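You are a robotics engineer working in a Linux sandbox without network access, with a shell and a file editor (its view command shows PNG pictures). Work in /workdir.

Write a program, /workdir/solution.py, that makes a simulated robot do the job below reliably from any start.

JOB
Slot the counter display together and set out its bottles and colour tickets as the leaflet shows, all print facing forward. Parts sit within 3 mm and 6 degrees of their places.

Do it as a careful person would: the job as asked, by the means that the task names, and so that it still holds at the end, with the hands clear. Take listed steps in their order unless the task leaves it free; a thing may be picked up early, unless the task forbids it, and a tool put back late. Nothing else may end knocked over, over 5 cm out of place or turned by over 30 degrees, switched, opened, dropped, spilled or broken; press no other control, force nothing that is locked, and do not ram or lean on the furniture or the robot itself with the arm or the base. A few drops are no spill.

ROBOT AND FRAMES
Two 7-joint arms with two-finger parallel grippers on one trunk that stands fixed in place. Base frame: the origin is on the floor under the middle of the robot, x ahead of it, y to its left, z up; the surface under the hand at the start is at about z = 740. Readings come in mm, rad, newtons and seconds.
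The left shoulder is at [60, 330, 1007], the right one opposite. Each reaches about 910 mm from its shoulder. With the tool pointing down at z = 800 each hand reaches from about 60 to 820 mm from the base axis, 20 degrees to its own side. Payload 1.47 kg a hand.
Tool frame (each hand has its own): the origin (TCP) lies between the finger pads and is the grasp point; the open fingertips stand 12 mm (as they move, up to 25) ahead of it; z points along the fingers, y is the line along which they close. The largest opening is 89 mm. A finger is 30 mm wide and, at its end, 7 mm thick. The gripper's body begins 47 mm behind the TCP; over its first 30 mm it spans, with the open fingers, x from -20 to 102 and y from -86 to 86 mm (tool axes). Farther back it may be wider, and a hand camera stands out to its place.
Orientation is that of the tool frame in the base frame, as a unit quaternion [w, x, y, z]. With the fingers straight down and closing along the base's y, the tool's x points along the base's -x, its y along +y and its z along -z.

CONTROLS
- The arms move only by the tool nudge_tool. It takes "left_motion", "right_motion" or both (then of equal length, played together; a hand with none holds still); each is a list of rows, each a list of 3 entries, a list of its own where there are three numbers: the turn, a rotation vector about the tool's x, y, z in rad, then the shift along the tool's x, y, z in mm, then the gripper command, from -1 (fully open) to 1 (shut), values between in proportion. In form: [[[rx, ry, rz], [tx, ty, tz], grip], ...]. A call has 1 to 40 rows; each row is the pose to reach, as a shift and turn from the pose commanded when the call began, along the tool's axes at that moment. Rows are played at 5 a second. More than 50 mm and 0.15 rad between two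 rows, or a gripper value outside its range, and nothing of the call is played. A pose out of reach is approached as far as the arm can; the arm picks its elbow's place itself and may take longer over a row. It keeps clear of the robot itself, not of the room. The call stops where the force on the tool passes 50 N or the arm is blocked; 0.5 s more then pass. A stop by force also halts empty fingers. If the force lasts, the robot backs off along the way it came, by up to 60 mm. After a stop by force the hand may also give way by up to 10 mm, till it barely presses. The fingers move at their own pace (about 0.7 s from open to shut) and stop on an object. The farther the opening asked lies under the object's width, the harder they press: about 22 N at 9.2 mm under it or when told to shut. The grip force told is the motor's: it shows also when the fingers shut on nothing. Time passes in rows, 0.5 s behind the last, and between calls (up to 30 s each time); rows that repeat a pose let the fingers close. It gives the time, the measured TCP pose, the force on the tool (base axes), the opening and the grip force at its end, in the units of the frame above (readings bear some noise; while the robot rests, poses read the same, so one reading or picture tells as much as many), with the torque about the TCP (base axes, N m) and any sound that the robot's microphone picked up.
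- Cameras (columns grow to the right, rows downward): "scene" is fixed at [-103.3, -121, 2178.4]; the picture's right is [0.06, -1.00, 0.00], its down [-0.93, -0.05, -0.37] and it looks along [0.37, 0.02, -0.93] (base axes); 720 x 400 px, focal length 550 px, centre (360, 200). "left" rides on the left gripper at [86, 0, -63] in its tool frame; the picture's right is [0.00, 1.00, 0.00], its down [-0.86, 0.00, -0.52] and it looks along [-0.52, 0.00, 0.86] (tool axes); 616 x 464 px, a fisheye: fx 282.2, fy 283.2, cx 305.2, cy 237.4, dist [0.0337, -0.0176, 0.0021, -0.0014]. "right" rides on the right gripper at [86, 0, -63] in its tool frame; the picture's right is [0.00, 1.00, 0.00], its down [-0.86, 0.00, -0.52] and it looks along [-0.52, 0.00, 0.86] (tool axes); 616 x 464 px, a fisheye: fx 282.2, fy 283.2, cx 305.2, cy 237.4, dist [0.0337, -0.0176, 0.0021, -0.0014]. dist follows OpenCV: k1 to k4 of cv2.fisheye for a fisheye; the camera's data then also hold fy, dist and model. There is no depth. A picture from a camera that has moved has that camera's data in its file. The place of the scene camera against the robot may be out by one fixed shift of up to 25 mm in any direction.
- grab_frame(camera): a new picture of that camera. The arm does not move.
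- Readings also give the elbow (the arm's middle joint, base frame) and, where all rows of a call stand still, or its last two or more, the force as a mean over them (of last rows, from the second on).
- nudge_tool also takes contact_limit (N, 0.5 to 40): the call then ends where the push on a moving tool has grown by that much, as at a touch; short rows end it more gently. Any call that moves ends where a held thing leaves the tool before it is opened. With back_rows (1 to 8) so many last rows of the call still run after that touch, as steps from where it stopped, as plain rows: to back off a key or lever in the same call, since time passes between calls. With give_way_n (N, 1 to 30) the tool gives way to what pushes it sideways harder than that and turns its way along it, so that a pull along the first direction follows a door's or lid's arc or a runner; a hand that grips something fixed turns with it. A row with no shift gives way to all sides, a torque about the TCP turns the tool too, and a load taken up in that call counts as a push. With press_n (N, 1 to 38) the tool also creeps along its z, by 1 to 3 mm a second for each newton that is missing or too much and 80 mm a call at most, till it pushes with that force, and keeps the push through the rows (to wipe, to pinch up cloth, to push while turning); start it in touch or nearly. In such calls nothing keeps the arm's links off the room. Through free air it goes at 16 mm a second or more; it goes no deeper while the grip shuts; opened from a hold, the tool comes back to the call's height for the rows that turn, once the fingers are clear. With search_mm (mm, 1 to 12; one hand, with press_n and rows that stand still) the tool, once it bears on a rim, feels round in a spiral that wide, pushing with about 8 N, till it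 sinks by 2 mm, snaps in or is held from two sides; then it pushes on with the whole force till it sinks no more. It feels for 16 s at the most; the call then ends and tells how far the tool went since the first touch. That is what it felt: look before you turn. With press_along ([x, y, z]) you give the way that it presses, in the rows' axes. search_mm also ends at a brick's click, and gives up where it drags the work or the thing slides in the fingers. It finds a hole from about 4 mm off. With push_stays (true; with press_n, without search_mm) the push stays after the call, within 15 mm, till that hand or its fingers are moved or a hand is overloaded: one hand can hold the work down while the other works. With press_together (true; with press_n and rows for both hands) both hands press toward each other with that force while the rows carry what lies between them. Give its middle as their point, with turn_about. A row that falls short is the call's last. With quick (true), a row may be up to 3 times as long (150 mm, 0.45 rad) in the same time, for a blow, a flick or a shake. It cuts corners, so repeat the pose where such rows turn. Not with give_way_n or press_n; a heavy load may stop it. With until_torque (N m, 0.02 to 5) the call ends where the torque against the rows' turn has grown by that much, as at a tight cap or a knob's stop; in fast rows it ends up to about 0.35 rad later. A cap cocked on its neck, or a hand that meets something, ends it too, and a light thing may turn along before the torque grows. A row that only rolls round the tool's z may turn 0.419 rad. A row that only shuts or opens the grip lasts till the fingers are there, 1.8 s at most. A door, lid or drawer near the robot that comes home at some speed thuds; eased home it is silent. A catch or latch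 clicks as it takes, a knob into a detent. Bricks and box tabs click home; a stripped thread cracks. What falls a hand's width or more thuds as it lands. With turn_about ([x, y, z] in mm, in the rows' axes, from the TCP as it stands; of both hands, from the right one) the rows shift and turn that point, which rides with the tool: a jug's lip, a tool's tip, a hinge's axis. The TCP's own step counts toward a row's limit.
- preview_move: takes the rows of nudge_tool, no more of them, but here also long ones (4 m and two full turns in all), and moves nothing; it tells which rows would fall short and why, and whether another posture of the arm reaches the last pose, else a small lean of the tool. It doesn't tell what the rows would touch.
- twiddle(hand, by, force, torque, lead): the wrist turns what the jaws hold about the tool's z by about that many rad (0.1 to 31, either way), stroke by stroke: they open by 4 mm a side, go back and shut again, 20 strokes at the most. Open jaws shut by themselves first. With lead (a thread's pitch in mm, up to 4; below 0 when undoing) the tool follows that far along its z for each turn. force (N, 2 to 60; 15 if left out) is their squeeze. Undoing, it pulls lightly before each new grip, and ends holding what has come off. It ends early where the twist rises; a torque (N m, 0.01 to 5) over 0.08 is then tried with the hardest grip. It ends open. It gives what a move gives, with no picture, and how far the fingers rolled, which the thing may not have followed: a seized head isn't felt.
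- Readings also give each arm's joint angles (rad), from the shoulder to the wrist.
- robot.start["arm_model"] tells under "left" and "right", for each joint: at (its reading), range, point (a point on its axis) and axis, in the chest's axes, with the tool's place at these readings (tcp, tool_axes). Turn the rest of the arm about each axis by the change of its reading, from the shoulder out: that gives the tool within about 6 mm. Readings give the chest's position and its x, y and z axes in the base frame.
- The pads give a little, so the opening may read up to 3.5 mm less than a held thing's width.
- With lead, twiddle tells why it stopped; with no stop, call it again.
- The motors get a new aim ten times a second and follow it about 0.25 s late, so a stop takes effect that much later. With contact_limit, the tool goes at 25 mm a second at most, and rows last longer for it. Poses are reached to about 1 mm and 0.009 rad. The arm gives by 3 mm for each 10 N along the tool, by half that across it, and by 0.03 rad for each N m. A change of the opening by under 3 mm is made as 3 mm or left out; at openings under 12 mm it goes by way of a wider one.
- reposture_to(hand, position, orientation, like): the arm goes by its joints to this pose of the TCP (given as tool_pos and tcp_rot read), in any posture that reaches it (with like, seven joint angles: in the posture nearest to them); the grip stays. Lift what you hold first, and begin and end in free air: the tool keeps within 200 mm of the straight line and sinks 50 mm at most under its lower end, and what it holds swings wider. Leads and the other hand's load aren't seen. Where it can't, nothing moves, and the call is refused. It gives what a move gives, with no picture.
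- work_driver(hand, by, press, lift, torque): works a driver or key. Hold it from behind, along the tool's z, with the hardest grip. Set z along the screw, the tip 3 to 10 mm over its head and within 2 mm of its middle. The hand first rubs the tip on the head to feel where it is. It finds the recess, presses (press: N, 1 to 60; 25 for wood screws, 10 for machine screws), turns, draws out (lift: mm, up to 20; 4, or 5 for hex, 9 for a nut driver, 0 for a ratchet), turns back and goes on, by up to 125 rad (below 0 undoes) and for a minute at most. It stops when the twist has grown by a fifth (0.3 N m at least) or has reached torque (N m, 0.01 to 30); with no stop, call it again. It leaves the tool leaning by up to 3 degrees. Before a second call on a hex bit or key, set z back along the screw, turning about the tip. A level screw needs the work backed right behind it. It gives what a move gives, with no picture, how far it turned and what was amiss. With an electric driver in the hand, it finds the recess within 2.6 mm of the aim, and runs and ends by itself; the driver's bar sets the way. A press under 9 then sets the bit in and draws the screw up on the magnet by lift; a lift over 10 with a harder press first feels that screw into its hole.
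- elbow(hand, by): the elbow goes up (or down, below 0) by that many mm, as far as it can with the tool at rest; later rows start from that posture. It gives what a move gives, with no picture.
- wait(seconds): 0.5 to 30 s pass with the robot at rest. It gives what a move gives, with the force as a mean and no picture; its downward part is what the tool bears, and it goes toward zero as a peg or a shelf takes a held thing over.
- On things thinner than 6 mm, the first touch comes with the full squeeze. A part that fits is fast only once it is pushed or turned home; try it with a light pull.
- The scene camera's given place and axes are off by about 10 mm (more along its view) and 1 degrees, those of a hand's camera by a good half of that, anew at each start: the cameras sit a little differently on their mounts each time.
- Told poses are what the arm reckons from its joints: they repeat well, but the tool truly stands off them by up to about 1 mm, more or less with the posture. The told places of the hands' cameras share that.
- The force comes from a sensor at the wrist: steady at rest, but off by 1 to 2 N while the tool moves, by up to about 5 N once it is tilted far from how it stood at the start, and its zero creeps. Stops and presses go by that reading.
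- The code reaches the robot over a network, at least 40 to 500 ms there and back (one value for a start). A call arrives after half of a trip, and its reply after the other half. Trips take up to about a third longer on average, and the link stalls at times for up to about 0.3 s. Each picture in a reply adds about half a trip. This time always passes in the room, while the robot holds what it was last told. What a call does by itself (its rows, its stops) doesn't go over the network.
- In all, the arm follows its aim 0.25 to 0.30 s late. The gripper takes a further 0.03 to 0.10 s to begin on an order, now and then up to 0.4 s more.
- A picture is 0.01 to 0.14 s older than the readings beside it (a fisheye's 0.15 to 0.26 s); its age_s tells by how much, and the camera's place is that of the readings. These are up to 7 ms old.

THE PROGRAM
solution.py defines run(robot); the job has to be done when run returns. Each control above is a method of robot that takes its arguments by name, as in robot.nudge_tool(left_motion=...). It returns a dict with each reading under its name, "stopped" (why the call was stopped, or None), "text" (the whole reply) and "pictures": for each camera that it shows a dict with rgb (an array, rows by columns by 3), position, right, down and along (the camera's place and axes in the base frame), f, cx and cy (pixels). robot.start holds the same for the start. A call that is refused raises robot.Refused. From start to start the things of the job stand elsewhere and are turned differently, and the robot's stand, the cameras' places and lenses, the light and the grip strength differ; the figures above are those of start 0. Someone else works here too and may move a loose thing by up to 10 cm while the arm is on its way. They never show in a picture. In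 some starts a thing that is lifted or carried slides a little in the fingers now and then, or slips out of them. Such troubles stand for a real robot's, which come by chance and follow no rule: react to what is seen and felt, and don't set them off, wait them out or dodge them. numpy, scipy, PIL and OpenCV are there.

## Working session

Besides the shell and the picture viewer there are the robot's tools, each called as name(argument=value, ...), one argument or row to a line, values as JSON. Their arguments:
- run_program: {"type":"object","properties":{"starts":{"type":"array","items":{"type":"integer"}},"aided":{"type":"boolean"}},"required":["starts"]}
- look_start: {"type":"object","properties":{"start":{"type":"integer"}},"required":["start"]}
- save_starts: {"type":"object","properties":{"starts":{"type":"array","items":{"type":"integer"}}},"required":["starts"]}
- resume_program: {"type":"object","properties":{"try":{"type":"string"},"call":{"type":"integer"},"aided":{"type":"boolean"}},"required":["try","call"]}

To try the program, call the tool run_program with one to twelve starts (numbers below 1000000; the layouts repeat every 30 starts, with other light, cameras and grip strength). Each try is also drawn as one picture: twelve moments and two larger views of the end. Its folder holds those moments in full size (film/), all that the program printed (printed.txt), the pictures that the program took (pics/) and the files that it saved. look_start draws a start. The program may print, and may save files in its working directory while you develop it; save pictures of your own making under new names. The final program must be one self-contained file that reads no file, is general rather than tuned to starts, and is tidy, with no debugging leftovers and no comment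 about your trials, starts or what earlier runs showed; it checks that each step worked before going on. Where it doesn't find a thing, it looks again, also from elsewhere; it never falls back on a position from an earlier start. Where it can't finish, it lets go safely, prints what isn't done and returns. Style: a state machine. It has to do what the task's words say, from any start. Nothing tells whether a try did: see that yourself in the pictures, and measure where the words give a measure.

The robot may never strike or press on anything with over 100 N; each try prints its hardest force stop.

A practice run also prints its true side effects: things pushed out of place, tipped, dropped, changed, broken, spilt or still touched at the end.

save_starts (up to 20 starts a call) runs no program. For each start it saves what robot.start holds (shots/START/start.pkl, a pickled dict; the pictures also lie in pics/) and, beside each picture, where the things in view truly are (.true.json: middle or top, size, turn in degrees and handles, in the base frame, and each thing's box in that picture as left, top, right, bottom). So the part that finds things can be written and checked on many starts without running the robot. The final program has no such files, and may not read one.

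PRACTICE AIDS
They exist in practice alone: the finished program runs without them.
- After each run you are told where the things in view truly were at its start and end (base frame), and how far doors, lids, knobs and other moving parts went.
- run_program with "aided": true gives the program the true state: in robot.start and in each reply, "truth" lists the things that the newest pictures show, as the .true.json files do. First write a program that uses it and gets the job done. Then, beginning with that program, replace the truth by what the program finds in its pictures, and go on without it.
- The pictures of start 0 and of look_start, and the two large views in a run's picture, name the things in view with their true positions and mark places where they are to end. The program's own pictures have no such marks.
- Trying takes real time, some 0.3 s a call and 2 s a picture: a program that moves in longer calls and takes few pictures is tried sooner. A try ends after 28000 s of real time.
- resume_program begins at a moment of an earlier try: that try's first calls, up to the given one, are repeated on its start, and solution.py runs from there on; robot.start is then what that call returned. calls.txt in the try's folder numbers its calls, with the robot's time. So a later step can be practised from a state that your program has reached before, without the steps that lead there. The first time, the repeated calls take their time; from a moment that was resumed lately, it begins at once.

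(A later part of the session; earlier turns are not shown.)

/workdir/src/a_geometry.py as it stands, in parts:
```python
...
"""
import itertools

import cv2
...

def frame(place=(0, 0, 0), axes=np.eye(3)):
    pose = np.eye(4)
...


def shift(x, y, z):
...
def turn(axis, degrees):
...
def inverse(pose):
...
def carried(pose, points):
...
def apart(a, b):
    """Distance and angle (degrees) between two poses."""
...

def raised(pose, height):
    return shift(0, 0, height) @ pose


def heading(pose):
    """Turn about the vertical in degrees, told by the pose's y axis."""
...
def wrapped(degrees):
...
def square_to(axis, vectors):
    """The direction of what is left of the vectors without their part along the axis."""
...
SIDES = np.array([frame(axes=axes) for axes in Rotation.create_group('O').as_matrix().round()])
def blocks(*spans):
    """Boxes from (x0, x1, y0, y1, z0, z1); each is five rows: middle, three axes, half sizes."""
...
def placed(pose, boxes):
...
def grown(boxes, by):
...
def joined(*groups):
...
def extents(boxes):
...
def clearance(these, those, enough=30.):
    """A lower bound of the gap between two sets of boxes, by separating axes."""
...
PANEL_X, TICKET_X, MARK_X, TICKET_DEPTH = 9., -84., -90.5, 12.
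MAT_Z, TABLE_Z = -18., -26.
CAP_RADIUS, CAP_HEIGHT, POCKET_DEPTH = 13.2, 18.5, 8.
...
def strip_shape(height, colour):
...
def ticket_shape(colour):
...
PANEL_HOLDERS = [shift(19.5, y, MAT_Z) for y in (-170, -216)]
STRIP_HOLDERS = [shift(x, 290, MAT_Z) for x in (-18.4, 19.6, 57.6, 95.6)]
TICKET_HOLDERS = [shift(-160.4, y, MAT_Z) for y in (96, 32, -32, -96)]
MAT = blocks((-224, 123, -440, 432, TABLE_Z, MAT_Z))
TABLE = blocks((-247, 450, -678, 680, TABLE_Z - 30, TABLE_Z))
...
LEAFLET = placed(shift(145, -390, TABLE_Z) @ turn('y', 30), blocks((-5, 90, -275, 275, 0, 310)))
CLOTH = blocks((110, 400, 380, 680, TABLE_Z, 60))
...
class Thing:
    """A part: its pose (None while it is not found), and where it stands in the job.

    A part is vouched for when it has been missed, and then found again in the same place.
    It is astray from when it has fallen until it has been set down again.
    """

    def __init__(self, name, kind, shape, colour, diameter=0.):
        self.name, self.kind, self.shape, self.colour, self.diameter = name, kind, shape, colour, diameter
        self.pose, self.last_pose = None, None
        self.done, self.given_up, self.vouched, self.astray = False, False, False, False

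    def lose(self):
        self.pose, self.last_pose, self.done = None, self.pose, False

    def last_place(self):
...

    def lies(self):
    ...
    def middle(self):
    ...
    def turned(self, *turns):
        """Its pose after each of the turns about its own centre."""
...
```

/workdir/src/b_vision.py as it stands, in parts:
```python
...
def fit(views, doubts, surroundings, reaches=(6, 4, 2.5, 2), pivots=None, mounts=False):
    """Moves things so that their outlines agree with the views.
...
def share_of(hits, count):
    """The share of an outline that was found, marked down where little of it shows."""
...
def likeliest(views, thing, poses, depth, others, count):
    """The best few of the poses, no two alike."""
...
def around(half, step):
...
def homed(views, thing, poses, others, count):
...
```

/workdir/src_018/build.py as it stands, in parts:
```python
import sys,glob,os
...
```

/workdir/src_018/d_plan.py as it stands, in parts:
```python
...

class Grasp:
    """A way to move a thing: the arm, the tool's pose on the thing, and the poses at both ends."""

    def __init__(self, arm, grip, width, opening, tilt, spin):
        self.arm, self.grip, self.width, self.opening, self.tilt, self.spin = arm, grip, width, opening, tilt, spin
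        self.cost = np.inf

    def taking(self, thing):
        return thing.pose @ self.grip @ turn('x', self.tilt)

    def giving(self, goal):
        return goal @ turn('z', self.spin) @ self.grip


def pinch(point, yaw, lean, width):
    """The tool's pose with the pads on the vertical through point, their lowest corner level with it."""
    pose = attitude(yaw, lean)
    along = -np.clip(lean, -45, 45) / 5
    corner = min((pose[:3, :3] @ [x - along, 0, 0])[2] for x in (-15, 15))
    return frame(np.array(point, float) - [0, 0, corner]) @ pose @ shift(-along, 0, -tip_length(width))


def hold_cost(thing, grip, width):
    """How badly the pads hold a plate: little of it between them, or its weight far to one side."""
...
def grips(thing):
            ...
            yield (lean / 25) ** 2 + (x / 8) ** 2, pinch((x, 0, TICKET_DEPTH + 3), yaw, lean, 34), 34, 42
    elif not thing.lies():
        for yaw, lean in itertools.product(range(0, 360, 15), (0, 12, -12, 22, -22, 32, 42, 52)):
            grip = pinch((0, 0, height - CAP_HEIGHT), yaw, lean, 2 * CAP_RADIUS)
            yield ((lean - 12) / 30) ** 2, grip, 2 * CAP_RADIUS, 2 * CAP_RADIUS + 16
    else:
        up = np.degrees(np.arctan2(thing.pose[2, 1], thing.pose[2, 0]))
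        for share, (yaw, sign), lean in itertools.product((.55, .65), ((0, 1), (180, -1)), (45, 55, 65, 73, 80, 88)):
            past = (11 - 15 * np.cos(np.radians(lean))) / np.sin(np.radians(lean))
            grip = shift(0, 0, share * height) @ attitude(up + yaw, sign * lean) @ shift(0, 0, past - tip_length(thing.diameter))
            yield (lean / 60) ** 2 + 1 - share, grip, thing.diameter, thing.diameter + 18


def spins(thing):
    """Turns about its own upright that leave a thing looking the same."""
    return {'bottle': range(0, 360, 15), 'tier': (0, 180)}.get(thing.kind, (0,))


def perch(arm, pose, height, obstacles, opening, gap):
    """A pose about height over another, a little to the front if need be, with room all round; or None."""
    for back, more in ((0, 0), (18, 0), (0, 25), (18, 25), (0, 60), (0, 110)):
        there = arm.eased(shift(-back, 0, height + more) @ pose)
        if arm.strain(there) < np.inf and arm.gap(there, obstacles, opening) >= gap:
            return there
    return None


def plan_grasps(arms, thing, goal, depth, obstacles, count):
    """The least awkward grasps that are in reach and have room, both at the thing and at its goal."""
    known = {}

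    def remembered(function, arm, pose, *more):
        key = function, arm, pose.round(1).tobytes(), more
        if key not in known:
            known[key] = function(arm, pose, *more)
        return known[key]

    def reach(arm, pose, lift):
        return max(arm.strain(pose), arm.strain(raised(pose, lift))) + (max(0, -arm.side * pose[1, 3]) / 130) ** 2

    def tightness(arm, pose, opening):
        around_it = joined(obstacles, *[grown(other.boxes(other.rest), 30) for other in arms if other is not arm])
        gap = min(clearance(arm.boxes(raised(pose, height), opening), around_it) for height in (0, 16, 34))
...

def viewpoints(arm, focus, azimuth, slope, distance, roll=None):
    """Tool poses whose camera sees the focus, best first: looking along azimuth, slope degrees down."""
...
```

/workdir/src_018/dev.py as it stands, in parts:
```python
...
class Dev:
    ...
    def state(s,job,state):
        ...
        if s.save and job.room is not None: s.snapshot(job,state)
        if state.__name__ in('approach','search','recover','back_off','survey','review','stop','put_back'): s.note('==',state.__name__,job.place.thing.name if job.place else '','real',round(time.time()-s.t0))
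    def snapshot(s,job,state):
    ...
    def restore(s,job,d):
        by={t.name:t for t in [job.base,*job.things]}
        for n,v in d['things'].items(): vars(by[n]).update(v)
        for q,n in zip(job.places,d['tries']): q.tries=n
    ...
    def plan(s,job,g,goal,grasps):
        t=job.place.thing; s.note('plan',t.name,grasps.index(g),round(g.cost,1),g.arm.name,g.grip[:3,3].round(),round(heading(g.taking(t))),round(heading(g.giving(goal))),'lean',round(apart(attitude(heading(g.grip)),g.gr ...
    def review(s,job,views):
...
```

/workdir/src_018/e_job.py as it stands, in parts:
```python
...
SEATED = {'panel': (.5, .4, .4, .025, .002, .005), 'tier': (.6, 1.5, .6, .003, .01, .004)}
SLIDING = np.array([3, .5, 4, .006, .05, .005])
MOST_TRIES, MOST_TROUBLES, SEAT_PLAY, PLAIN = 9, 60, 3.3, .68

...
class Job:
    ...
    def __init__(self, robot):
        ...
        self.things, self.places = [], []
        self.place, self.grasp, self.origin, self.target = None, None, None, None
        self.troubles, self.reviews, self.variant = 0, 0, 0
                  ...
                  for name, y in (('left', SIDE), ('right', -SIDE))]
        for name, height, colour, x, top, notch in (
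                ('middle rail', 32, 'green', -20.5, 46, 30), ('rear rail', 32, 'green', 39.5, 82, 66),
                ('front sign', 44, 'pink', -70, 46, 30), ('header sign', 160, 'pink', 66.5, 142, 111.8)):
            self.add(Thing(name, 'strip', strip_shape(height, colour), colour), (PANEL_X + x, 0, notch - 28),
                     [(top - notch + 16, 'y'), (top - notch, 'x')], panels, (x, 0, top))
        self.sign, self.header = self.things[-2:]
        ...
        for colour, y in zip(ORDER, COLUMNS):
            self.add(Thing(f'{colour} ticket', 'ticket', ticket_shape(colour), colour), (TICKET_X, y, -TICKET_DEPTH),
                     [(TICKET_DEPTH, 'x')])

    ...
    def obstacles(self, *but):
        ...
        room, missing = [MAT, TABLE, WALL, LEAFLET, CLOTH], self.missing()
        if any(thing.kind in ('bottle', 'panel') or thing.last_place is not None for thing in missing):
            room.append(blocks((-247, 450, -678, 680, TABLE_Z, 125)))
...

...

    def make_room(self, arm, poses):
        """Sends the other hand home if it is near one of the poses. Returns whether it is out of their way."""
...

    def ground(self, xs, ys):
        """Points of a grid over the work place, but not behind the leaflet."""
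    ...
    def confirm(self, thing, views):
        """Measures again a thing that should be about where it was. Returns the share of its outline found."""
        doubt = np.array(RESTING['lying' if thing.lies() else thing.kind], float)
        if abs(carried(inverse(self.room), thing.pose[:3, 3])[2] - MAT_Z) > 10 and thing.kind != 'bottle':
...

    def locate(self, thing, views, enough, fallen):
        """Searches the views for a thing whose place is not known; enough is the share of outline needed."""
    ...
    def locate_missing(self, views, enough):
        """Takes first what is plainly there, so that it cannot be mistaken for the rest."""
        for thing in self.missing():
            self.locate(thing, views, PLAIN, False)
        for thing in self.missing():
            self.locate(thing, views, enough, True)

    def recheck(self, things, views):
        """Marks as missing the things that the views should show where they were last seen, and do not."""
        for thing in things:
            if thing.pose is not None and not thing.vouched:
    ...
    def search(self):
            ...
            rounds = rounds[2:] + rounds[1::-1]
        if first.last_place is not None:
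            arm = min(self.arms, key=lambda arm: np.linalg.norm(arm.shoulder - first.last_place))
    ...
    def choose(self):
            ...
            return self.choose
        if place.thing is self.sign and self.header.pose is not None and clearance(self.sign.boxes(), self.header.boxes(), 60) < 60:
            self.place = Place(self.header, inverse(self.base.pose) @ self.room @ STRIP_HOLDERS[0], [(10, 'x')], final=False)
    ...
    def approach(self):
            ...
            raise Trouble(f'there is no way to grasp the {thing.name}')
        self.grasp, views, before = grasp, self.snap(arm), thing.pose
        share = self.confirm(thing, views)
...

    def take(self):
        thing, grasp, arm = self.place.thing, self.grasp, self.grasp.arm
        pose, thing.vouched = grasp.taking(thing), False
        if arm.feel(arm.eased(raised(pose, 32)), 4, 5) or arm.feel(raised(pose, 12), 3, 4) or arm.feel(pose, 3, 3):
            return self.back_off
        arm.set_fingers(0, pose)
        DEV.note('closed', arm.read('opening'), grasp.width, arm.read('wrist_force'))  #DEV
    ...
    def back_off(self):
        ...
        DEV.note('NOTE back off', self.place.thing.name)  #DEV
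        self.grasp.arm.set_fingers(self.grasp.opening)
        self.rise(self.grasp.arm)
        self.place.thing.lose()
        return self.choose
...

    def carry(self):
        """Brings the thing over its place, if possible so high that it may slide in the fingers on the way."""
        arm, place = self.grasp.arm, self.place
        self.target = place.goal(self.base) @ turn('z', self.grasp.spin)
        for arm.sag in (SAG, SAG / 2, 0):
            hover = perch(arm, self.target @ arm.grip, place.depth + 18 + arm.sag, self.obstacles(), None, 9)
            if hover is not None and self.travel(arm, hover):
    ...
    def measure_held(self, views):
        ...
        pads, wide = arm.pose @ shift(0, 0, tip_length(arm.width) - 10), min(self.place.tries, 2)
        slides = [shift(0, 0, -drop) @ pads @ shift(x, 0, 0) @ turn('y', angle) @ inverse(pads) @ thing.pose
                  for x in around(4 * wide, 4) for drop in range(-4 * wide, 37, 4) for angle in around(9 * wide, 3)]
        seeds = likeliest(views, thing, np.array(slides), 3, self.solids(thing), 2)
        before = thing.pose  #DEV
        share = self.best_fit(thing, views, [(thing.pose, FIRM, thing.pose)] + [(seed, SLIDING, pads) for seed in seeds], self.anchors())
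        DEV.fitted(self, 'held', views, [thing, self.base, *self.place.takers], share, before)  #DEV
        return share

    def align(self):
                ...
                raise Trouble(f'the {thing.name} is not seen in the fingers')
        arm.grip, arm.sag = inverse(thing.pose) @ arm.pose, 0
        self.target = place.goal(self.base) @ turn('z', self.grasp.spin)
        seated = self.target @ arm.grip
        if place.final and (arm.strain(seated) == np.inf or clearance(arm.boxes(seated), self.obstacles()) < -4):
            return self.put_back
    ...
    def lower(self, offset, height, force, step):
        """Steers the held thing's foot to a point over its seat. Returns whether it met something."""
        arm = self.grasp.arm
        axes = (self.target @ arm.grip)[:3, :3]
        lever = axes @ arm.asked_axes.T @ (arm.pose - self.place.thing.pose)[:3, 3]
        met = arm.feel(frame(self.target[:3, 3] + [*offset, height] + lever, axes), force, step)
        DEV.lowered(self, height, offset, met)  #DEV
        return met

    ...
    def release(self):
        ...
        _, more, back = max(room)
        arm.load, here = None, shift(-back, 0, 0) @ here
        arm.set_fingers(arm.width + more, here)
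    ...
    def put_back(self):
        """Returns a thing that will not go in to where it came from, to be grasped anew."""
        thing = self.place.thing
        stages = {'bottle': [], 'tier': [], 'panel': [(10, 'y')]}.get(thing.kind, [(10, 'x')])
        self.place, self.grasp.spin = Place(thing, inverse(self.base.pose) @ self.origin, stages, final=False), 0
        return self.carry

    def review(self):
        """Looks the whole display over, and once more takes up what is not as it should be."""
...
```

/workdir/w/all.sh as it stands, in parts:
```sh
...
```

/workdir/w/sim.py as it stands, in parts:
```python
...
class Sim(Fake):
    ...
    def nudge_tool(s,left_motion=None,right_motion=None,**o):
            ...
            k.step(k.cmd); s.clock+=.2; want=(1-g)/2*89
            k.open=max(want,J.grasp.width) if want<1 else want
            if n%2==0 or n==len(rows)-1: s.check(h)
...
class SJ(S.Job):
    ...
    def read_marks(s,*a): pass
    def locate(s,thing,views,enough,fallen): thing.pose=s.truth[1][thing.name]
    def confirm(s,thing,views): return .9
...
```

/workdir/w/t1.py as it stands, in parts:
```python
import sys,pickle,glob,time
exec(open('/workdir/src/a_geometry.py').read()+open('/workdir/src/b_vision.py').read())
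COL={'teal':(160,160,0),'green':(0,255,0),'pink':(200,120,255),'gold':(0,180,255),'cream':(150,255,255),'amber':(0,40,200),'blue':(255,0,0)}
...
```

```bash
cd /workdir; python - <<'E'
import re
def sub(path, old, new, count=1):
    s=open(path).read(); assert s.count(old)>=1, (path, old[:60]); assert count!=1 or s.count(old)==1,(path,old[:60],s.count(old)); open(path,'w').write(s.replace(old,new))
g='src/a_geometry.py'
sub(g,"import itertools\n","import functools\nimport itertools\n")
sub(g,'''def raised(pose, height):
    return shift(0, 0, height) @ pose
''','''def raised(pose, height, way=UP):
    return frame(way * height) @ pose
''')
sub(g,'''def frame(place=(0, 0, 0)''','''UP = np.array([0., 0, 1])


def frame(place=(0, 0, 0)''')
sub(g,'''    It is astray from when it has fallen until it has been set down again.
    """

    def __init__(self, name, kind, shape, colour, diameter=0.):
        self.name, self.kind, self.shape, self.colour, self.diameter = name, kind, shape, colour, diameter
        self.pose, self.last_pose = None, None
''','''    It is astray from when it is found as it fell until it has been set down again.
    lettering is the height, half length and half size of the line printed on its front.
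    """

    def __init__(self, name, kind, shape, colour, diameter=0., lettering=None):
        self.name, self.kind, self.shape, self.colour, self.diameter = name, kind, shape, colour, diameter
        self.lettering, self.pose, self.last_pose = lettering, None, None
''')
sub(g,"self.pose, self.last_pose, self.done = None, self.pose, False","self.pose, self.last_pose, self.done, self.astray = None, self.pose, False, False")
sub(g,"MAT = blocks(","DISPLAY = blocks((-95, 95, -132, 132, 0, 250))\nMAT = blocks(")

p='src/d_plan.py'
s=open(p).read()
a,b=s.index('class Grasp:'),s.index('def pinch(')
s=s[:a]+'''class Grasp:
    """A way to hold a thing: the arm, the tool's pose on the thing, and the poses at both ends.

    spin is the thing's turn about its upright at the goal, or None if the grasp only serves to hand it over.
    An odd grasp is none of those by which the thing is usually carried.
    """

    def __init__(self, arm, cost, grip, width, opening, odd, tilt=0, spin=None):
        self.arm, self.cost, self.grip, self.width, self.opening = arm, cost, grip, width, opening
        self.odd, self.tilt, self.spin = odd, tilt, spin

    def taking(self, thing):
        return thing.pose @ self.grip @ turn('x', self.tilt)

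    def way(self, thing):
        """The direction from which the hand comes to take the thing."""
        return -self.taking(thing)[:3, 2] if thing.astray else UP

    def giving(self, goal):
        return goal @ turn('z', self.spin) @ self.grip


'''+s[b:]
a,b=s.index('    elif not thing.lies():'),s.index('def viewpoints(')
s=s[:a]+'''    else:
        for yaw, lean in itertools.product(range(0, 360, 15), (0, 12, -12, 22, -22, 32, 42, 52)):
            grip = pinch((0, 0, height - CAP_HEIGHT), yaw, lean, 2 * CAP_RADIUS)
            yield ((lean - 12) / 30) ** 2, grip, 2 * CAP_RADIUS, 2 * CAP_RADIUS + 16


def body_grips(bottle):
    """Grips on a bottle's body, like those of grips(); the best come from the side that is on top."""
    up, width = np.degrees(np.arctan2(bottle.pose[2, 1], bottle.pose[2, 0])), bottle.diameter
    for share, aside, (yaw, sign), lean in itertools.product(
            (.3, .55, .65), range(0, 360, 60), ((0, 1), (180, -1)), (45, 55, 65, 73, 80, 88, 110, 135)):
        past = (11 - 15 * abs(np.cos(np.radians(lean)))) / np.sin(np.radians(lean))
        grip = shift(0, 0, share * bottle.shape.height) @ attitude(up + aside + yaw, sign * lean) @ shift(0, 0, past - tip_length(width))
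        yield (min(lean, 90) / 60) ** 2 + 1 - share + bool(aside), grip, width, width + 18


@functools.cache
def side_grips(shape):
    """Grips from all sides, by the faces or from edge to edge, like those of grips()."""
    found, pads = [], np.array([(x, 0, tip_length(18) - z) for x in around(17.5, 2.5) for z in np.arange(-2.25, 38, 1.5)])
    proper = (abs(pads[:, 0]) < 14) & (pads[:, 2] < tip_length(18))
    for side in shift(0, 0, shape.height / 2) @ SIDES:
        boxes = placed(inverse(side), shape.boxes)
        low, high = boxes[:, 0] - extents(boxes), boxes[:, 0] + extents(boxes)
        depths = {max(high[:, 2].max() - bite, low[:, 2].min() + .6) for bite in (12, 28, 45)}
        for x, z, lean in itertools.product(np.linspace(low[:, 0].min(), high[:, 0].max(), 11), depths, (0, 20, -20, 40, -40)):
            points = carried(pinch((x, 0, z), 0, lean, 18), pads)
            over = ((points[:, None] >= low) & (points[:, None] <= high))[..., ::2].all(2)
            near, far = low[over.any(0), 1].min(initial=999), high[over.any(0), 1].max(initial=-999)
            patch = points[proper & (over & (low[:, 1] < near + .5)).any(1) & (over & (high[:, 1] > far - .5)).any(1), ::2]
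            if len(patch) >= 5 and far - near < 72:
                grip, width = side @ pinch((x, (near + far) / 2, z), 0, lean, far - near), far - near
                if clearance(placed(grip, joined(hand_boxes(width + 16), hand_boxes(width + 1)[8:])), shape.boxes) > 3:
                    lever = np.linalg.norm(patch.mean(0) - carried(inverse(side), shape.middle)[::2])
                    strain = shape.weight * lever / np.linalg.norm(patch - patch.mean(0), axis=1).mean()
                    found.append((25 / len(patch) + (strain / 9) ** 2 + (lean / 35) ** 2, grip, width, width + 16))
    return found


def spins(thing):
    """Turns about its own upright that leave a thing looking the same."""
    return {'bottle': range(0, 360, 15), 'tier': (0, 180)}.get(thing.kind, (0,))


def perch(arm, pose, height, obstacles, opening, gap, way=UP):
    """A pose about height over another, a little to the front if need be, with room all round; or None."""
    for back, more in ((0, 0), (18, 0), (0, 25), (18, 25), (0, 60), (0, 110)):
        there = arm.eased(shift(-back, 0, 0) @ raised(pose, height + more, way))
        if arm.strain(there) < np.inf and arm.gap(there, obstacles, opening) >= gap:
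            return there
    return None


def backed(pose, distance):
    return pose @ shift(0, 0, -distance)


class Planner:
    """Finds the least awkward grasps that are in reach and have room, both at a thing and at its goal."""

    def __init__(self, arms, place, goal, obstacles):
        self.arms, self.thing, self.goal, self.depth, self.obstacles = arms, place.thing, goal, place.depth, obstacles
        thing, self.known = self.thing, {}
        self.grips = [(*grip, False) for grip in grips(thing) if grip[0] < np.inf]
        if thing.astray or thing.lies():
            self.grips += [(*grip, True) for grip in (body_grips(thing) if thing.kind == 'bottle' else side_grips(thing.shape))]
        self.costs, self.poses, _, _, odd = map(np.array, zip(*self.grips))
        self.no_start = np.where(~odd & (thing.kind == 'bottle' and thing.lies()), np.inf, 0)
        self.no_end = np.where(odd & (place.final or thing.kind not in ('bottle', 'ticket')), np.inf, 0)

    def grasp(self, arm, index, cost, tilt=0, spin=None):
        return Grasp(arm, self.costs[index] + cost, *self.grips[index][1:], tilt, spin)

    def reach(self, arm, poses, lift):
        return np.maximum(arm.strain(poses), arm.strain(raised(poses, lift))) + (np.maximum(0, -arm.side * poses[:, 1, 3]) / 130) ** 2

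    def take_costs(self, arm):
        """How awkward each grip is at the thing, and the tilt that makes it least so."""
        tilts = np.array({'strip': (0, 2, -2, 4, -4), 'tier': (0, 3, -3, 6, -6, 10, -10)}.get(self.thing.kind, (0,)))
        tilts = tilts[:1] if self.thing.astray else tilts
        costs = np.array([self.reach(arm, self.thing.pose @ self.poses @ turn('x', tilt), 14) + abs(tilt) for tilt in tilts]) / 2
        return costs.min(0) + self.no_start, tilts[costs.argmin(0)]

    def give_costs(self, arm, spin):
        return self.reach(arm, self.goal @ turn('z', spin) @ self.poses, self.depth + 18) + self.no_end

    def tightness(self, arm, pose, opening, way=UP):
        """How little room a hand has on its way to a pose; where it feels its way, it may touch at the end."""
        key = arm, pose.round(1).tobytes(), opening, way is UP
        if key not in self.known:
            around_it = joined(self.obstacles, *[grown(other.boxes(other.rest), 30) for other in self.arms if other is not arm])
            gaps = [clearance(arm.boxes(raised(pose, height, way), opening), around_it) for height in (0, 16, 34) + (6,) * (way is not UP)]
            possible = min(gaps) >= (-2.5 if way is UP else -1) and arm.strain(arm.eased(raised(pose, 50, way))) < np.inf
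            self.known[key] = (max(0, 7 - min(gaps[way is not UP:])) / 2) ** 2 if possible else np.inf
        return self.known[key]

    def room_to_take(self, grasp):
        return self.tightness(grasp.arm, grasp.taking(self.thing), grasp.opening, grasp.way(self.thing))

    def room_to_give(self, grasp):
        return self.tightness(grasp.arm, grasp.giving(self.goal), grasp.width + 5)

    def direct(self, count):
        """The best grasps that bring the thing to its goal with one hand."""
        options, best = [], []
        for arm in self.arms:
            takes, tilts = self.take_costs(arm)
            for spin in spins(self.thing):
                costs = takes + self.give_costs(arm, spin)
                options += [self.grasp(arm, k, costs[k], tilts[k], spin) for k in np.nonzero(costs < np.inf)[0]]
        for grasp in options:
            grasp.cost += abs(wrapped(heading(grasp.giving(self.goal)) - heading(grasp.taking(self.thing)))) / 150
        for grasp in sorted(options, key=lambda grasp: grasp.cost):
            if len(best) >= count and grasp.cost >= best[count - 1].cost:
                break
            grasp.cost += self.room_to_give(grasp)
            grasp.cost += self.room_to_take(grasp) if grasp.cost < np.inf else 0
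            if grasp.cost < np.inf:
                best = sorted(best + [grasp], key=lambda grasp: grasp.cost)
        return best[:count]

    @functools.cached_property
    def offers(self):
        """For each arm, easy poses in which to hold a thing out, and how awkward they are; low ones count as better."""
        chance, offers = np.random.default_rng(0), {}
        for arm in self.arms:
            poses = np.tile(np.eye(4), (12000, 1, 1))
            poses[:, :3, :3] = Rotation.from_quat(chance.normal(size=(12000, 4))).as_matrix()
            poses[:, :3, 3] = chance.uniform((300, -140, 860), (620, 140, 1100), (12000, 3))
            poses[0] = arm.pose
            costs = np.maximum(arm.strain(poses), arm.strain(backed(poses, 55))) + (poses[:, 2, 3] - 860) / 100
            costs[0] -= 2
            easy = (costs < 6) & (poses[:, 2, 2] < -.1)
            offers[arm] = poses[easy], costs[easy]
        return offers

    def meeting(self, giver, taker):
        """How awkward it is to pass the thing from one grasp to another, and the thing's best pose for it."""
        def hand(grasp, opening, *distances):
            return joined(*[placed(backed(grasp.grip, distance), hand_boxes(opening)) for distance in distances])

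        gap = clearance(hand(giver, giver.width, 0), hand(taker, taker.opening, 0, 25))
        gap = min(gap, clearance(hand(giver, giver.width + 9, 0, 25), hand(taker, taker.width, 0))) if gap > 2 else gap
        if gap > 2:
            poses, costs = self.offers[giver.arm]
            poses = poses @ inverse(giver.grip)
            costs = costs + taker.arm.strain(poses @ taker.grip)
            for k in costs.argsort()[:min(12, np.isfinite(costs).sum())]:
                one, two = ([grasp.arm.boxes(backed(poses[k] @ grasp.grip, distance), grasp.opening) for distance in (0, 55)] for grasp in (giver, taker))
                if (taker.arm.strain(backed(poses[k] @ taker.grip, 55)) < np.inf
                        and clearance(joined(*one, *two, placed(poses[k], self.thing.shape.boxes)), self.obstacles) > 24
                        and min(clearance(one[0][-4:], two[0]), clearance(one[0], two[0][-4:])) > 20):
                    return costs[k] + (max(0, 14 - gap) / 5) ** 2, poses[k]
        return np.inf, None

    def relays(self, count, held=None):
        """The best chains of grasps that bring the thing to its goal from hand to hand, by a random search."""
        chance, best, draws = np.random.default_rng(0), [], 2500

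        def drawn(arm, costs, turns=(None,)):
            odds = np.exp(-(self.costs + costs) / 2.5).ravel()
            picks = chance.choice(len(odds), draws, p=odds / odds.sum()) if odds.any() else ()
            return [self.grasp(arm, k % len(self.costs), costs.flat[k], 0, turns[k // len(self.costs)]) for k in picks]

        for length, arms in itertools.product((2, 3), (self.arms, self.arms[::-1])):
            if held and held.arm is not arms[0] or length == 3 and best and best[0][0] < 16:
                continue
            last, turns = arms[1 - length % 2], spins(self.thing)
            firsts = [held] * draws if held else drawn(arms[0], self.take_costs(arms[0])[0])
            middles = [drawn(arms[1], 0 * self.costs)] * (length - 2)
            lasts = drawn(last, np.array([self.give_costs(last, spin) for spin in turns]), turns)
            for chain in zip(firsts, *middles, lasts):
                cost, bound = sum(grasp.cost for grasp in chain) + 3 * (length - 2), best[count - 1][0] if len(best) >= count else 60
                cost += self.room_to_take(chain[0]) if cost < bound and not held else 0
                cost += self.room_to_give(chain[-1]) if cost < bound else 0
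                for giver, taker in zip(chain, chain[1:]):
                    cost += self.meeting(giver, taker)[0] if cost < bound else 0
                if cost < bound:
                    best = sorted(best + [(cost, chain)], key=lambda result: result[0])
        DEV.relays(best[:count])  #DEV
        return [chain for _, chain in best[:count]]


'''+s[b:]
open(p,'w').write(s)

e='src/e_job.py'
sub(e,'''        for name, height, colour, x, top, notch in (
                ('middle rail', 32, 'green', -20.5, 46, 30), ('rear rail', 32, 'green', 39.5, 82, 66),
                ('front sign', 44, 'pink', -70, 46, 30), ('header sign', 160, 'pink', 66.5, 142, 111.8)):
            self.add(Thing(name, 'strip', strip_shape(height, colour), colour), (PANEL_X + x, 0, notch - 28),
''','''        for name, height, colour, x, top, notch, line_of_print in (
                ('middle rail', 32, 'green', -20.5, 46, 30, None), ('rear rail', 32, 'green', 39.5, 82, 66, None),
                ('front sign', 44, 'pink', -70, 46, 30, (30, 80, 4.5)), ('header sign', 160, 'pink', 66.5, 142, 111.8, (141, 80, 7))):
            self.add(Thing(name, 'strip', strip_shape(height, colour), colour, lettering=line_of_print), (PANEL_X + x, 0, notch - 28),
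''')
sub(e,'''ticket_shape(colour), colour), (TICKET_X, y, -TICKET_DEPTH),
                     [(TICKET_DEPTH, 'x')])''','''ticket_shape(colour), colour, lettering=(22, 11, 3)),
                     (TICKET_X, y, -TICKET_DEPTH), [(TICKET_DEPTH, 'x')])''')
sub(e,"self.place, self.grasp, self.origin, self.target = None, None, None, None","self.place, self.grasp, self.origin, self.target = None, None, None, None")
sub(e,"MOST_TRIES, MOST_TROUBLES, SEAT_PLAY, PLAIN = 9, 60, 3.3, .68","MOST_TRIES, MOST_TROUBLES, SEAT_PLAY, PLAIN, SURE = 9, 60, 3.3, .68, .78")
sub(e,"thing.last_place is not None for thing in missing","thing.last_pose is not None for thing in missing")
sub(e,'''    def make_room(self''','''    def planner(self, place):
        return Planner(self.arms, place, place.goal(self.base), self.obstacles(place.thing))

    def make_room(self''')
sub(e,'''    def ground(self''','''    def below(self, point):
        """The point of the table under a point."""
        return carried(self.room, carried(inverse(self.room), point) * [1, 1, 0] + TABLE_Z * UP)

    def ground(self''')
sub(e,'''        doubt = np.array(RESTING['lying' if''','''        if thing.astray:
            return self.best_fit(thing, views, [(thing.pose, 2 * FIRM, thing.pose)])
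        doubt = np.array(RESTING['lying' if''')
s=open(e).read()
a,b=s.index('    def locate(self'),s.index('    def recheck(')
s=s[:a]+'''    def orient(self, thing, views):
        """Of the poses in which a fallen thing looks much the same, gives it the one that its outline and print agree with."""
        def agreement(pose):
            thing.pose = pose
            hits, count = fit(views, {thing: FIRM}, self.solids, (2.5, 2))[thing]
            return hits - .4 * count

        quarters = range(0, 360, 90) if thing.kind == 'ticket' else (0,)
        same, flipped = thing.turned(np.eye(4), turn('y', 180))
        thing.pose = flipped if thing.kind not in ('panel', 'ticket') and agreement(flipped) > agreement(same) + 2 else same
        if thing.lettering:
            poses = thing.turned(*[turn('z', face) @ turn('x', quarter) for face in (0, 180) for quarter in quarters])
            plain = [lettering(views, thing, pose, self.solids(thing)) for pose in poses]
            DEV.note('print', thing.name, [value and round(100 * value) for value in plain])  #DEV
            unseen = .05 if thing.kind == 'ticket' else .03
            thing.pose = poses[np.argmax([(unseen if value is None else value) + .005 * (k == 0) for k, value in enumerate(plain)])]

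    def fit_fallen(self, thing, views, poses):
        """Fits a thing of any attitude near the best of the poses. Returns the share of its outline that was found."""
        results = [(0, 0, None)]
        for thing.pose in homed(views, thing, poses, self.solids(thing), 4) if len(poses) else ():
            self.orient(thing, views)
            hits, count = fit(views, {thing: LOOSE}, self.solids)[thing]
            results.append((hits - .4 * count, share_of(hits, count), thing.pose))
        _, share, thing.pose = max(results, key=lambda result: result[0])
        return share

    def locate(self, thing, views, enough, span):
        """Searches the views for a thing whose place is not known; enough is the share of outline needed.

        With a span it may also be lying, and within that of its last place it may have fallen in any way.
        """
        found, others = [(0, None, False)], self.solids(thing)
        for poses, depth in self.guesses(thing, views, span > 0):
            seeds = likeliest(views, thing, poses, depth, others, 20 if depth > 2 else 1)
            for seed in [seed for seed in seeds if clearance(placed(seed, thing.shape.core), others) > -5][:4]:
                if max(result[0] for result in found) < SURE:
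                    thing.pose = seed
                    found.append((self.confirm(thing, views), thing.pose, False))
                    thing.pose = None
            if max(result[0] for result in found) > PLAIN:
                break
        if span and thing.last_pose is not None and max(result[0] for result in found) < SURE:
            barred = joined(grown(others, 3), placed(self.room, joined(LEAFLET, *[CLOTH] * (thing.colour == 'teal'))))
            poses = tumbled(views, thing, self.below(thing.last_place()), span, grown(others, -.5), barred)
            found.append((self.fit_fallen(thing, views, poses) - .06, thing.pose, True))
        share, pose, astray = max(found, key=lambda result: result[0])
        thing.pose, thing.astray = (pose, astray) if share > enough else (None, False)
        if share > enough:
            thing.vouched = thing.last_pose is not None and np.linalg.norm(thing.middle() - thing.last_place()) < 4
        DEV.found(self, thing, [round(f[0], 2) * (-1) ** f[2] for f in found[1:]]) if span or share > enough else 0  #DEV

    def locate_missing(self, views, enough, span=130):
        """Takes first what is plainly there, so that it cannot be mistaken for the rest."""
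        for thing in self.missing():
            self.locate(thing, views, PLAIN if thing.last_pose is None else SURE, 0)
        for thing in self.missing():
            self.locate(thing, views, enough, span)

    def take_stock(self, views, enough, span):
        """Notes what has gone and what is there; a fallen thing counts as found only after a closer look."""
        self.recheck(self.things, views)
        sought = self.missing()
        DEV.dump(self, 'stock', views, sought)  #DEV
        self.locate_missing(views, enough, span)
        for thing in sought:
            if thing.astray:
                closer = views[-4:] + self.look_round(thing.middle(), 220)
                before = thing.pose  #DEV
                share = self.fit_fallen(thing, closer, np.array([thing.pose]))
                DEV.fitted(self, 'close', closer, [thing], share, before) if share else 0  #DEV
                thing.vouched = thing.astray = share > enough + .06
                thing.pose = thing.pose if thing.astray else None

'''+s[b:]
a,b=s.index("        if first.last_place is not None:"),s.index("        for thing in self.missing():\n            print(f'the {thing.name} was not found')")
s=s[:a]+'''        for thing in self.missing():
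            if thing.pose is None and thing.last_pose is not None:
                self.take_stock(self.look_round(self.below(thing.last_place()), 300), .55, 130)
        for (arm, sights), enough in zip(rounds * 2, (.55, .5, .5, .5, .45, .42, .42)):
            if self.missing():
                views = views[-3:] * (enough < .5) + self.tour(arm, sights)
                self.take_stock(views, enough, 260)
'''+s[b:]
a,b=s.index("        if place.thing is self.sign and self.header.pose"),s.index("        self.grasp, views, before = grasp")
s=s[:a]+'''        thing, loose = place.thing, [other.thing for other in self.places if other is not place and other.thing.pose is not None
                                     and not other.thing.given_up and other.misfit(self.base)[0] > 20]
        in_the_way = [other for other in loose if clearance(other.boxes(), placed(self.base.pose, DISPLAY)) < 0
                      or (thing, other) == (self.sign, self.header) and clearance(thing.boxes(), other.boxes(), 60) < 60]
        if in_the_way or thing.kind == 'bottle' and thing.lies() or thing.kind == 'ticket' and thing.astray:
            place, self.variant = self.spare_place((in_the_way + [thing])[0]), (place.tries - 1) // 2
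        else:
            self.variant = (place.tries - 1) // 2
        self.place = place
        return self.approach

    def spare_place(self, thing):
        """The free holder or spot of the mat where a thing is easiest to set down for the time being."""
        holders = {'panel': PANEL_HOLDERS, 'strip': STRIP_HOLDERS, 'ticket': TICKET_HOLDERS}.get(thing.kind)
        spots = holders or [shift(*point) for point in self.ground(np.arange(-190, 150, 45), np.arange(-400, 401, 45)) if point[2] == MAT_Z]
        others = joined(*[other.boxes() for other in self.things if other.pose is not None and other is not thing]) if holders else self.solids(thing)
        room = {'panel': 30, 'ticket': 15}.get(thing.kind, 45)
        spots = [self.room @ spot for spot in spots if clearance(placed(self.room @ spot, thing.shape.boxes), others, room) >= room]
        spots.sort(key=lambda spot: np.linalg.norm(spot[:3, 3] - thing.middle()) * (not holders))
        places = [Place(thing, inverse(self.base.pose) @ spot, HOLDER_STAGES.get(thing.kind, []), final=False) for spot in spots[:25]]
        if not places:
            raise Trouble(f'there is no room for the {thing.name}')
        return min(places, key=lambda place: min([grasp.cost for grasp in self.planner(place).direct(1)], default=np.inf))

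    def approach(self):
        """Brings a hand to the thing, and makes sure that it and its neighbours are still there."""
        thing, goal, planner, count = self.place.thing, self.place.goal(self.base), self.planner(self.place), 6 + 3 * self.variant
        grasps = planner.direct(count)
        if thing.astray or thing.lies():
            grasps = [grasp for grasp in grasps if grasp.cost < 18 or not thing.astray]
            grasps += [chain[0] for chain in planner.relays(count)] if len(grasps) < count else []
        for grasp in grasps[3 * self.variant:] + grasps[:3 * self.variant]:
            arm, poses = grasp.arm, [grasp.taking(thing)] + ([] if grasp.spin is None else [grasp.giving(goal)])
            hover = perch(arm, poses[0], 50, self.obstacles(), grasp.opening, 10, grasp.way(thing))
            if hover is not None and self.make_room(arm, poses):
                DEV.plan(self, grasp, goal, grasps)  #DEV
                if self.travel(arm, hover, grasp.opening):
                    break
        else:
            raise Trouble(f'there is no way to grasp the {thing.name}')
'''+s[b:]
open(e,'w').write(s)
sub(e,'''            place, self.variant = self.spare_place((in_the_way + [thing])[0]), (place.tries - 1) // 2
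        else:
            self.variant = (place.tries - 1) // 2
        self.place = place
''','''            self.place = self.spare_place((in_the_way + [thing])[0])
        else:
            self.place = place
        self.variant = (place.tries - 1) // 2
''')
sub(e,"SLIDING = np","HOLDER_STAGES = {'panel': [(10, 'y')], 'strip': [(10, 'x')], 'ticket': [(10, 'x')]}\nSLIDING = np")
sub(e,'''        pose, thing.vouched = grasp.taking(thing), False
        if arm.feel(arm.eased(raised(pose, 32)), 4, 5) or arm.feel(raised(pose, 12), 3, 4) or arm.feel(pose, 3, 3):
            return self.back_off
''','''        pose, way, thing.vouched = grasp.taking(thing), grasp.way(thing), False
        if arm.feel(arm.eased(raised(pose, 32, way)), 4, 5) or arm.feel(raised(pose, 12, way), 3, 4):
            return self.back_off
        if arm.feel(*((raised(pose, -2.5, way), 3, 1.5) if thing.astray else (pose, 3, 3))):
            DEV.note('floor', (arm.pose - pose)[:3, 3] @ way)  #DEV
            if not thing.astray or (arm.pose - pose)[:3, 3] @ way > 5:
                return self.back_off
            pose = raised(arm.aim, max(0, tip_length(grasp.width) - tip_length(grasp.opening) - .4), way)
''')
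sub(e,'''    def take(self):
''','''    def take(self):
        """Shuts the fingers on the thing and lifts it; at a fallen one they first feel for what it lies on."""
''')
sub(e,'''        self.grasp.arm.set_fingers(self.grasp.opening)
        self.rise(self.grasp.arm)
''','''        arm = self.grasp.arm
        arm.set_fingers(self.grasp.opening)
        if self.place.thing.astray:
            arm.feel(arm.eased(backed(arm.aim, 40)), 10, 4)
        self.rise(arm)
''')
sub(e,'''        arm, place = self.grasp.arm, self.place
        self.target = place.goal''','''        arm, place = self.grasp.arm, self.place
        if self.grasp.spin is None:
            return self.present
        self.target = place.goal''')
sub(e,'''    def carry(self):''','''    def hold_out(self):
        """Brings the held thing to where the other hand can take it. Returns the grasp for that hand."""
        giver, planner = self.grasp.arm, self.planner(self.place)
        self.grasp.grip, self.grasp.cost = giver.grip, 0
        chains = planner.relays(4 + self.place.tries, self.grasp)
        for chain in chains[self.place.tries // 2:] + chains[:self.place.tries // 2]:
            pose = planner.meeting(*chain[:2])[1] @ giver.grip
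            if max(apart(pose, giver.pose)) < .5 or self.travel(giver, pose):
                return chain[1]
        raise Trouble(f'there is no way to hand the {self.place.thing.name} over')

    def present(self):
        """Shows the thing to the other hand, which is to take it by a better grip."""
        giver, thing = self.grasp.arm, self.place.thing
        taker, thing.astray, giver.sag = self.other(giver), True, SAG / 2
        self.go_home(taker)
        self.hold_out()
        focus, distance = thing.middle(), 150 + thing.shape.half.max()
        views = self.snap(giver) + [view for aside, slope in ((-35, 55), (35, 35)) for view in self.look(
            taker, focus, taker.bearing(focus) + aside, slope, distance, screens=joined(self.solids(thing)))]
        if self.measure_held(views) > .35:
            self.orient(thing, views)
            giver.grip = inverse(thing.pose) @ giver.pose
        thing.pose, giver.sag = giver.pose @ inverse(giver.grip), 0
        return self.receive

    def receive(self):
        """The free hand takes hold; the other one lets go only when it has."""
        giver, thing = self.grasp.arm, self.place.thing
        taker, grasp = self.other(giver), self.hold_out()
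        hover = backed(thing.pose @ grasp.grip, 55)
        if not taker.go(hover, self.surroundings(taker, 8), grasp.opening):
            raise Trouble(f'the {taker.name} hand does not get to the {thing.name}')
        taker.settle(hover)
        if self.best_fit(thing, self.snap(*self.arms), [(thing.pose, 1.5 * FIRM, giver.pose)]) > .35:
            giver.grip = inverse(thing.pose) @ giver.pose
        pose = giver.pose @ inverse(giver.grip) @ grasp.grip
        met = taker.feel(backed(pose, 30), 3, 5) or taker.feel(pose, 3, 3)
        if not met or apart(taker.pose, pose)[0] < 3:
            taker.set_fingers(0)
        DEV.note('received', met, apart(taker.pose, pose), taker.read('opening'), grasp.width, taker.read('wrist_force'))  #DEV
        if abs(taker.read('opening') - grasp.width + 1) > 3.5:
            taker.set_fingers(grasp.opening)
            taker.feel(hover, 8, 4)
            raise Trouble(f'the {taker.name} hand did not get hold of the {thing.name}')
        giver.load, taker.load, taker.grip, taker.width, self.grasp = None, thing, grasp.grip, taker.read('opening'), grasp
        giver.set_fingers(giver.width + 10)
        giver.feel(backed(giver.aim, 55), 5, 5)
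        self.go_home(giver)
        return self.carry

    def carry(self):''')
sub(e,'''        slides = [shift(0, 0, -drop) @ pads @ shift(x, 0, 0) @ turn('y', angle) @ inverse(pads) @ thing.pose
                  for x in around(4 * wide, 4) for drop in range(-4 * wide, 37, 4) for angle in around(9 * wide, 3)]
''','''        up, doubt = square_to(pads[:3, 1], UP), SLIDING + self.grasp.odd * np.eye(6)[3] * .04
        slides = [raised(pads, -drop, up) @ shift(x, 0, 0) @ turn('y', angle) @ turn('x', roll) @ inverse(pads) @ thing.pose
                  for x in around(4 * wide, 4) for drop in range(-4 * wide, 37, 4) for angle in around(9 * wide, 3)
                  for roll in around(5 * self.grasp.odd, 5)]
''')
sub(e,"[(seed, SLIDING, pads) for seed in seeds]","[(seed, doubt, pads) for seed in seeds]")
sub(e,'''        arm.grip, arm.sag = inverse(thing.pose) @ arm.pose, 0
''','''        before = thing.pose
        if thing.astray:
            self.orient(thing, views)
        arm.grip, arm.sag = inverse(thing.pose) @ arm.pose, 0
''')
sub(e,"        if place.final and (arm.strain(seated)","        if apart(before, thing.pose)[1] > 45 or place.final and (arm.strain(seated)")
sub(e,"        arm.load, here = None, shift(-back, 0, 0) @ here","        arm.load, thing.astray, here = None, False, shift(-back, 0, 0) @ here")
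sub(e,'''        """Returns a thing that will not go in to where it came from, to be grasped anew."""
        thing = self.place.thing
        stages = {'bottle': [], 'tier': [], 'panel': [(10, 'y')]}.get(thing.kind, [(10, 'x')])
        self.place, self.grasp.spin = Place(thing, inverse(self.base.pose) @ self.origin, stages, final=False), 0
''','''        """Gets a new grip on a thing that will not go in: where it came from or, if it had fallen, with the other hand."""
        thing = self.place.thing
        self.grasp.spin = None if thing.astray else 0
        if not thing.astray:
            self.place = Place(thing, inverse(self.base.pose) @ self.origin, HOLDER_STAGES.get(thing.kind, []), final=False)
''')
d='src/dev.py'
sub(d,"round(heading(g.giving(goal)))","g.spin is not None and round(heading(g.giving(goal))),g.width,'odd'*bool(g.odd)")
sub(d,"    def review(s","""    def relays(s,best):
        for c,ch in best[:1]: s.note('relay',[round(c,1) for c,_ in best],*[f"{g.arm.name[0]}({g.cost:.1f}) w{g.width:.0f} {g.grip[:3,3].round()} z{g.grip[:3,2].round(1)};" for g in ch])
        if not best: s.note('NOTE no relay')
    def review(s""")
sub(d,"for n,v in d['things'].items(): vars(by[n]).update(v)","for n,v in d['things'].items(): vars(by[n]).update({k:x for k,x in v.items() if k!='last_place'})")
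sub(d,"'put_back'): s.note","'put_back','present','receive'): s.note")
E
python src/build.py && cd w && sed -i 's/k.open=max(want,J.grasp.width) if want<1 else want/k.open=max(want,(J.grasp if J.grasp.arm is arm else J.next).width) if want<1 else want/; s/def locate(s,thing,views,enough,fallen): thing.pose=s.truth\[1\]\[thing.name\]/def locate(s,thing,views,enough,fallen): thing.pose=s.truth[1][thing.name]; thing.astray=thing.name in s.fallen\n    fallen=()\n    def hold_out(s): s.next=S.Job.hold_out(s); return s.next\n    def orient(s,*a): pass/' sim.py && bash all.sh 0 1 3 5 7 8
```

```text
2216 lines
   TROUBLE there is no room for the header sign [choose: rear rail]
L0 [532.  -5.] undone ['front sign'] troubles 9 clock 1232 cpu 41 sw 65 51 (9, 1) {}
   TROUBLE there is no room for the header sign [choose: rear rail]
   TROUBLE there is no way to grasp the header sign [approach: header sign]
   NOVIEW tall black bottle 1
L1 [682.  95.] undone ['front sign', 'header sign'] troubles 18 clock 1186 cpu 44 sw 70 35 (13, 2) {}
   TROUBLE there is no room for the header sign [choose: rear rail]
L3 [632. 145.] undone ['front sign'] troubles 9 clock 1349 cpu 47 sw 57 34 (13, 2) {}
   TROUBLE there is no room for the header sign [choose: rear rail]
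   TROUBLE there is no way to grasp the header sign [approach: header sign]
L5 [682.  95.] undone ['front sign', 'header sign'] troubles 18 clock 1178 cpu 44 sw 54 27 (17, 2) {}
   TROUBLE there is no room for the header sign [choose: rear rail]
L7 [482.  95.] undone ['front sign'] troubles 9 clock 1397 cpu 44 sw 57 80 (9, 1) {'arms': (9, 'left', 'middle rail', 'release')}
   plan right side panel 0 10.5 left [-12.   0.  87.] 180 180 6  lean 40 0
   TROUBLE there is no room for the header sign [choose: rear rail]
   plan small blue bottle 0 12.7 right [-17.   0.  36.] -180 -45 32 odd lean 73 0
L8 [632. 145.] undone ['front sign'] troubles 9 clock 1394 cpu 81 sw 55 31 (12, 1) {'wall': (6, 'right', '', 'raise_arms')}
```

```bash
cd /workdir; cat > w/ed.py <<'E'
def sub(path, old, new, count=1):
    path='/workdir/src/'+{'a':'a_geometry','b':'b_vision','c':'c_arm','d':'d_plan','e':'e_job'}.get(path,path)+'.py'
    s=open(path).read(); assert s.count(old)>=1, (path, old[:60]); assert count!=1 or s.count(old)==1,(path,old[:60],s.count(old)); open(path,'w').write(s.replace(old,new))
def between(path,a,b,new):
    path='/workdir/src/'+{'a':'a_geometry','b':'b_vision','c':'c_arm','d':'d_plan','e':'e_job'}.get(path,path)+'.py'
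    s=open(path).read(); i=s.index(a); j=s.index(b,i); open(path,'w').write(s[:i]+new+s[j:])
E
cd w; python - <<'E'
from ed import *
between('e',"        holders = {'panel': PANEL_HOLDERS, 'strip': STRIP_HOLDERS, 'ticket': TICKET_HOLDERS}.get","        if not places:",'''        def is_free(spot):
            boxes = placed(self.room @ spot, thing.shape.boxes)
            if not holders:
                return clearance(boxes, self.solids(thing), 45) >= 45
            return all(clearance(boxes, other.boxes(), 45) >= (45 if thing is self.header and other is self.sign else 3)
                       for other in self.things if other.pose is not None and other is not thing)

        holders = {'panel': PANEL_HOLDERS, 'strip': STRIP_HOLDERS, 'ticket': TICKET_HOLDERS}.get(thing.kind)
        spots = holders or [shift(*point) for point in self.ground(np.arange(-190, 150, 45), np.arange(-400, 401, 45)) if point[2] == MAT_Z]
        spots = [self.room @ spot for spot in spots if is_free(spot)]
        spots.sort(key=lambda spot: np.linalg.norm(spot[:3, 3] - thing.middle()))
        places = [Place(thing, inverse(self.base.pose) @ spot, HOLDER_STAGES.get(thing.kind, []), final=False) for spot in spots[:25]]
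''')
E
bash all.sh 0 1 3 5 7 8
```

```text
L0 [532.  -5.] undone [] troubles 0 clock 1358 cpu 41 sw 65 49 (9, 1) {}
   plan header sign 0 19.7 left [  0.  96. 127.] 94 90 4  lean 72 4
   NOVIEW tall black bottle 1
L1 [682.  95.] undone [] troubles 0 clock 1423 cpu 46 sw 70 35 (13, 2) {}
   plan cream tier 0 9.4 left [-16.  26.  30.] 89 -90 17.0  lean 0 6
L3 [632. 145.] undone [] troubles 0 clock 1401 cpu 47 sw 55 33 (10, 1) {}
   plan header sign 0 19.8 left [  0.  96. 127.] 94 90 4  lean 72 4
L5 [682.  95.] undone [] troubles 0 clock 1395 cpu 50 sw 54 28 (15, 2) {}
L7 [482.  95.] undone [] troubles 0 clock 1502 cpu 45 sw 66 80 (9, 1) {'arms': (9, 'left', 'middle rail', 'release')}
   plan right side panel 0 10.5 left [-12.   0.  87.] 180 180 6  lean 40 0
   plan small blue bottle 0 12.7 right [-17.   0.  36.] -180 -45 32 odd lean 73 0
L8 [632. 145.] undone [] troubles 0 clock 1487 cpu 84 sw 55 30 (12, 1) {'wall': (6, 'right', '', 'raise_arms')}
```

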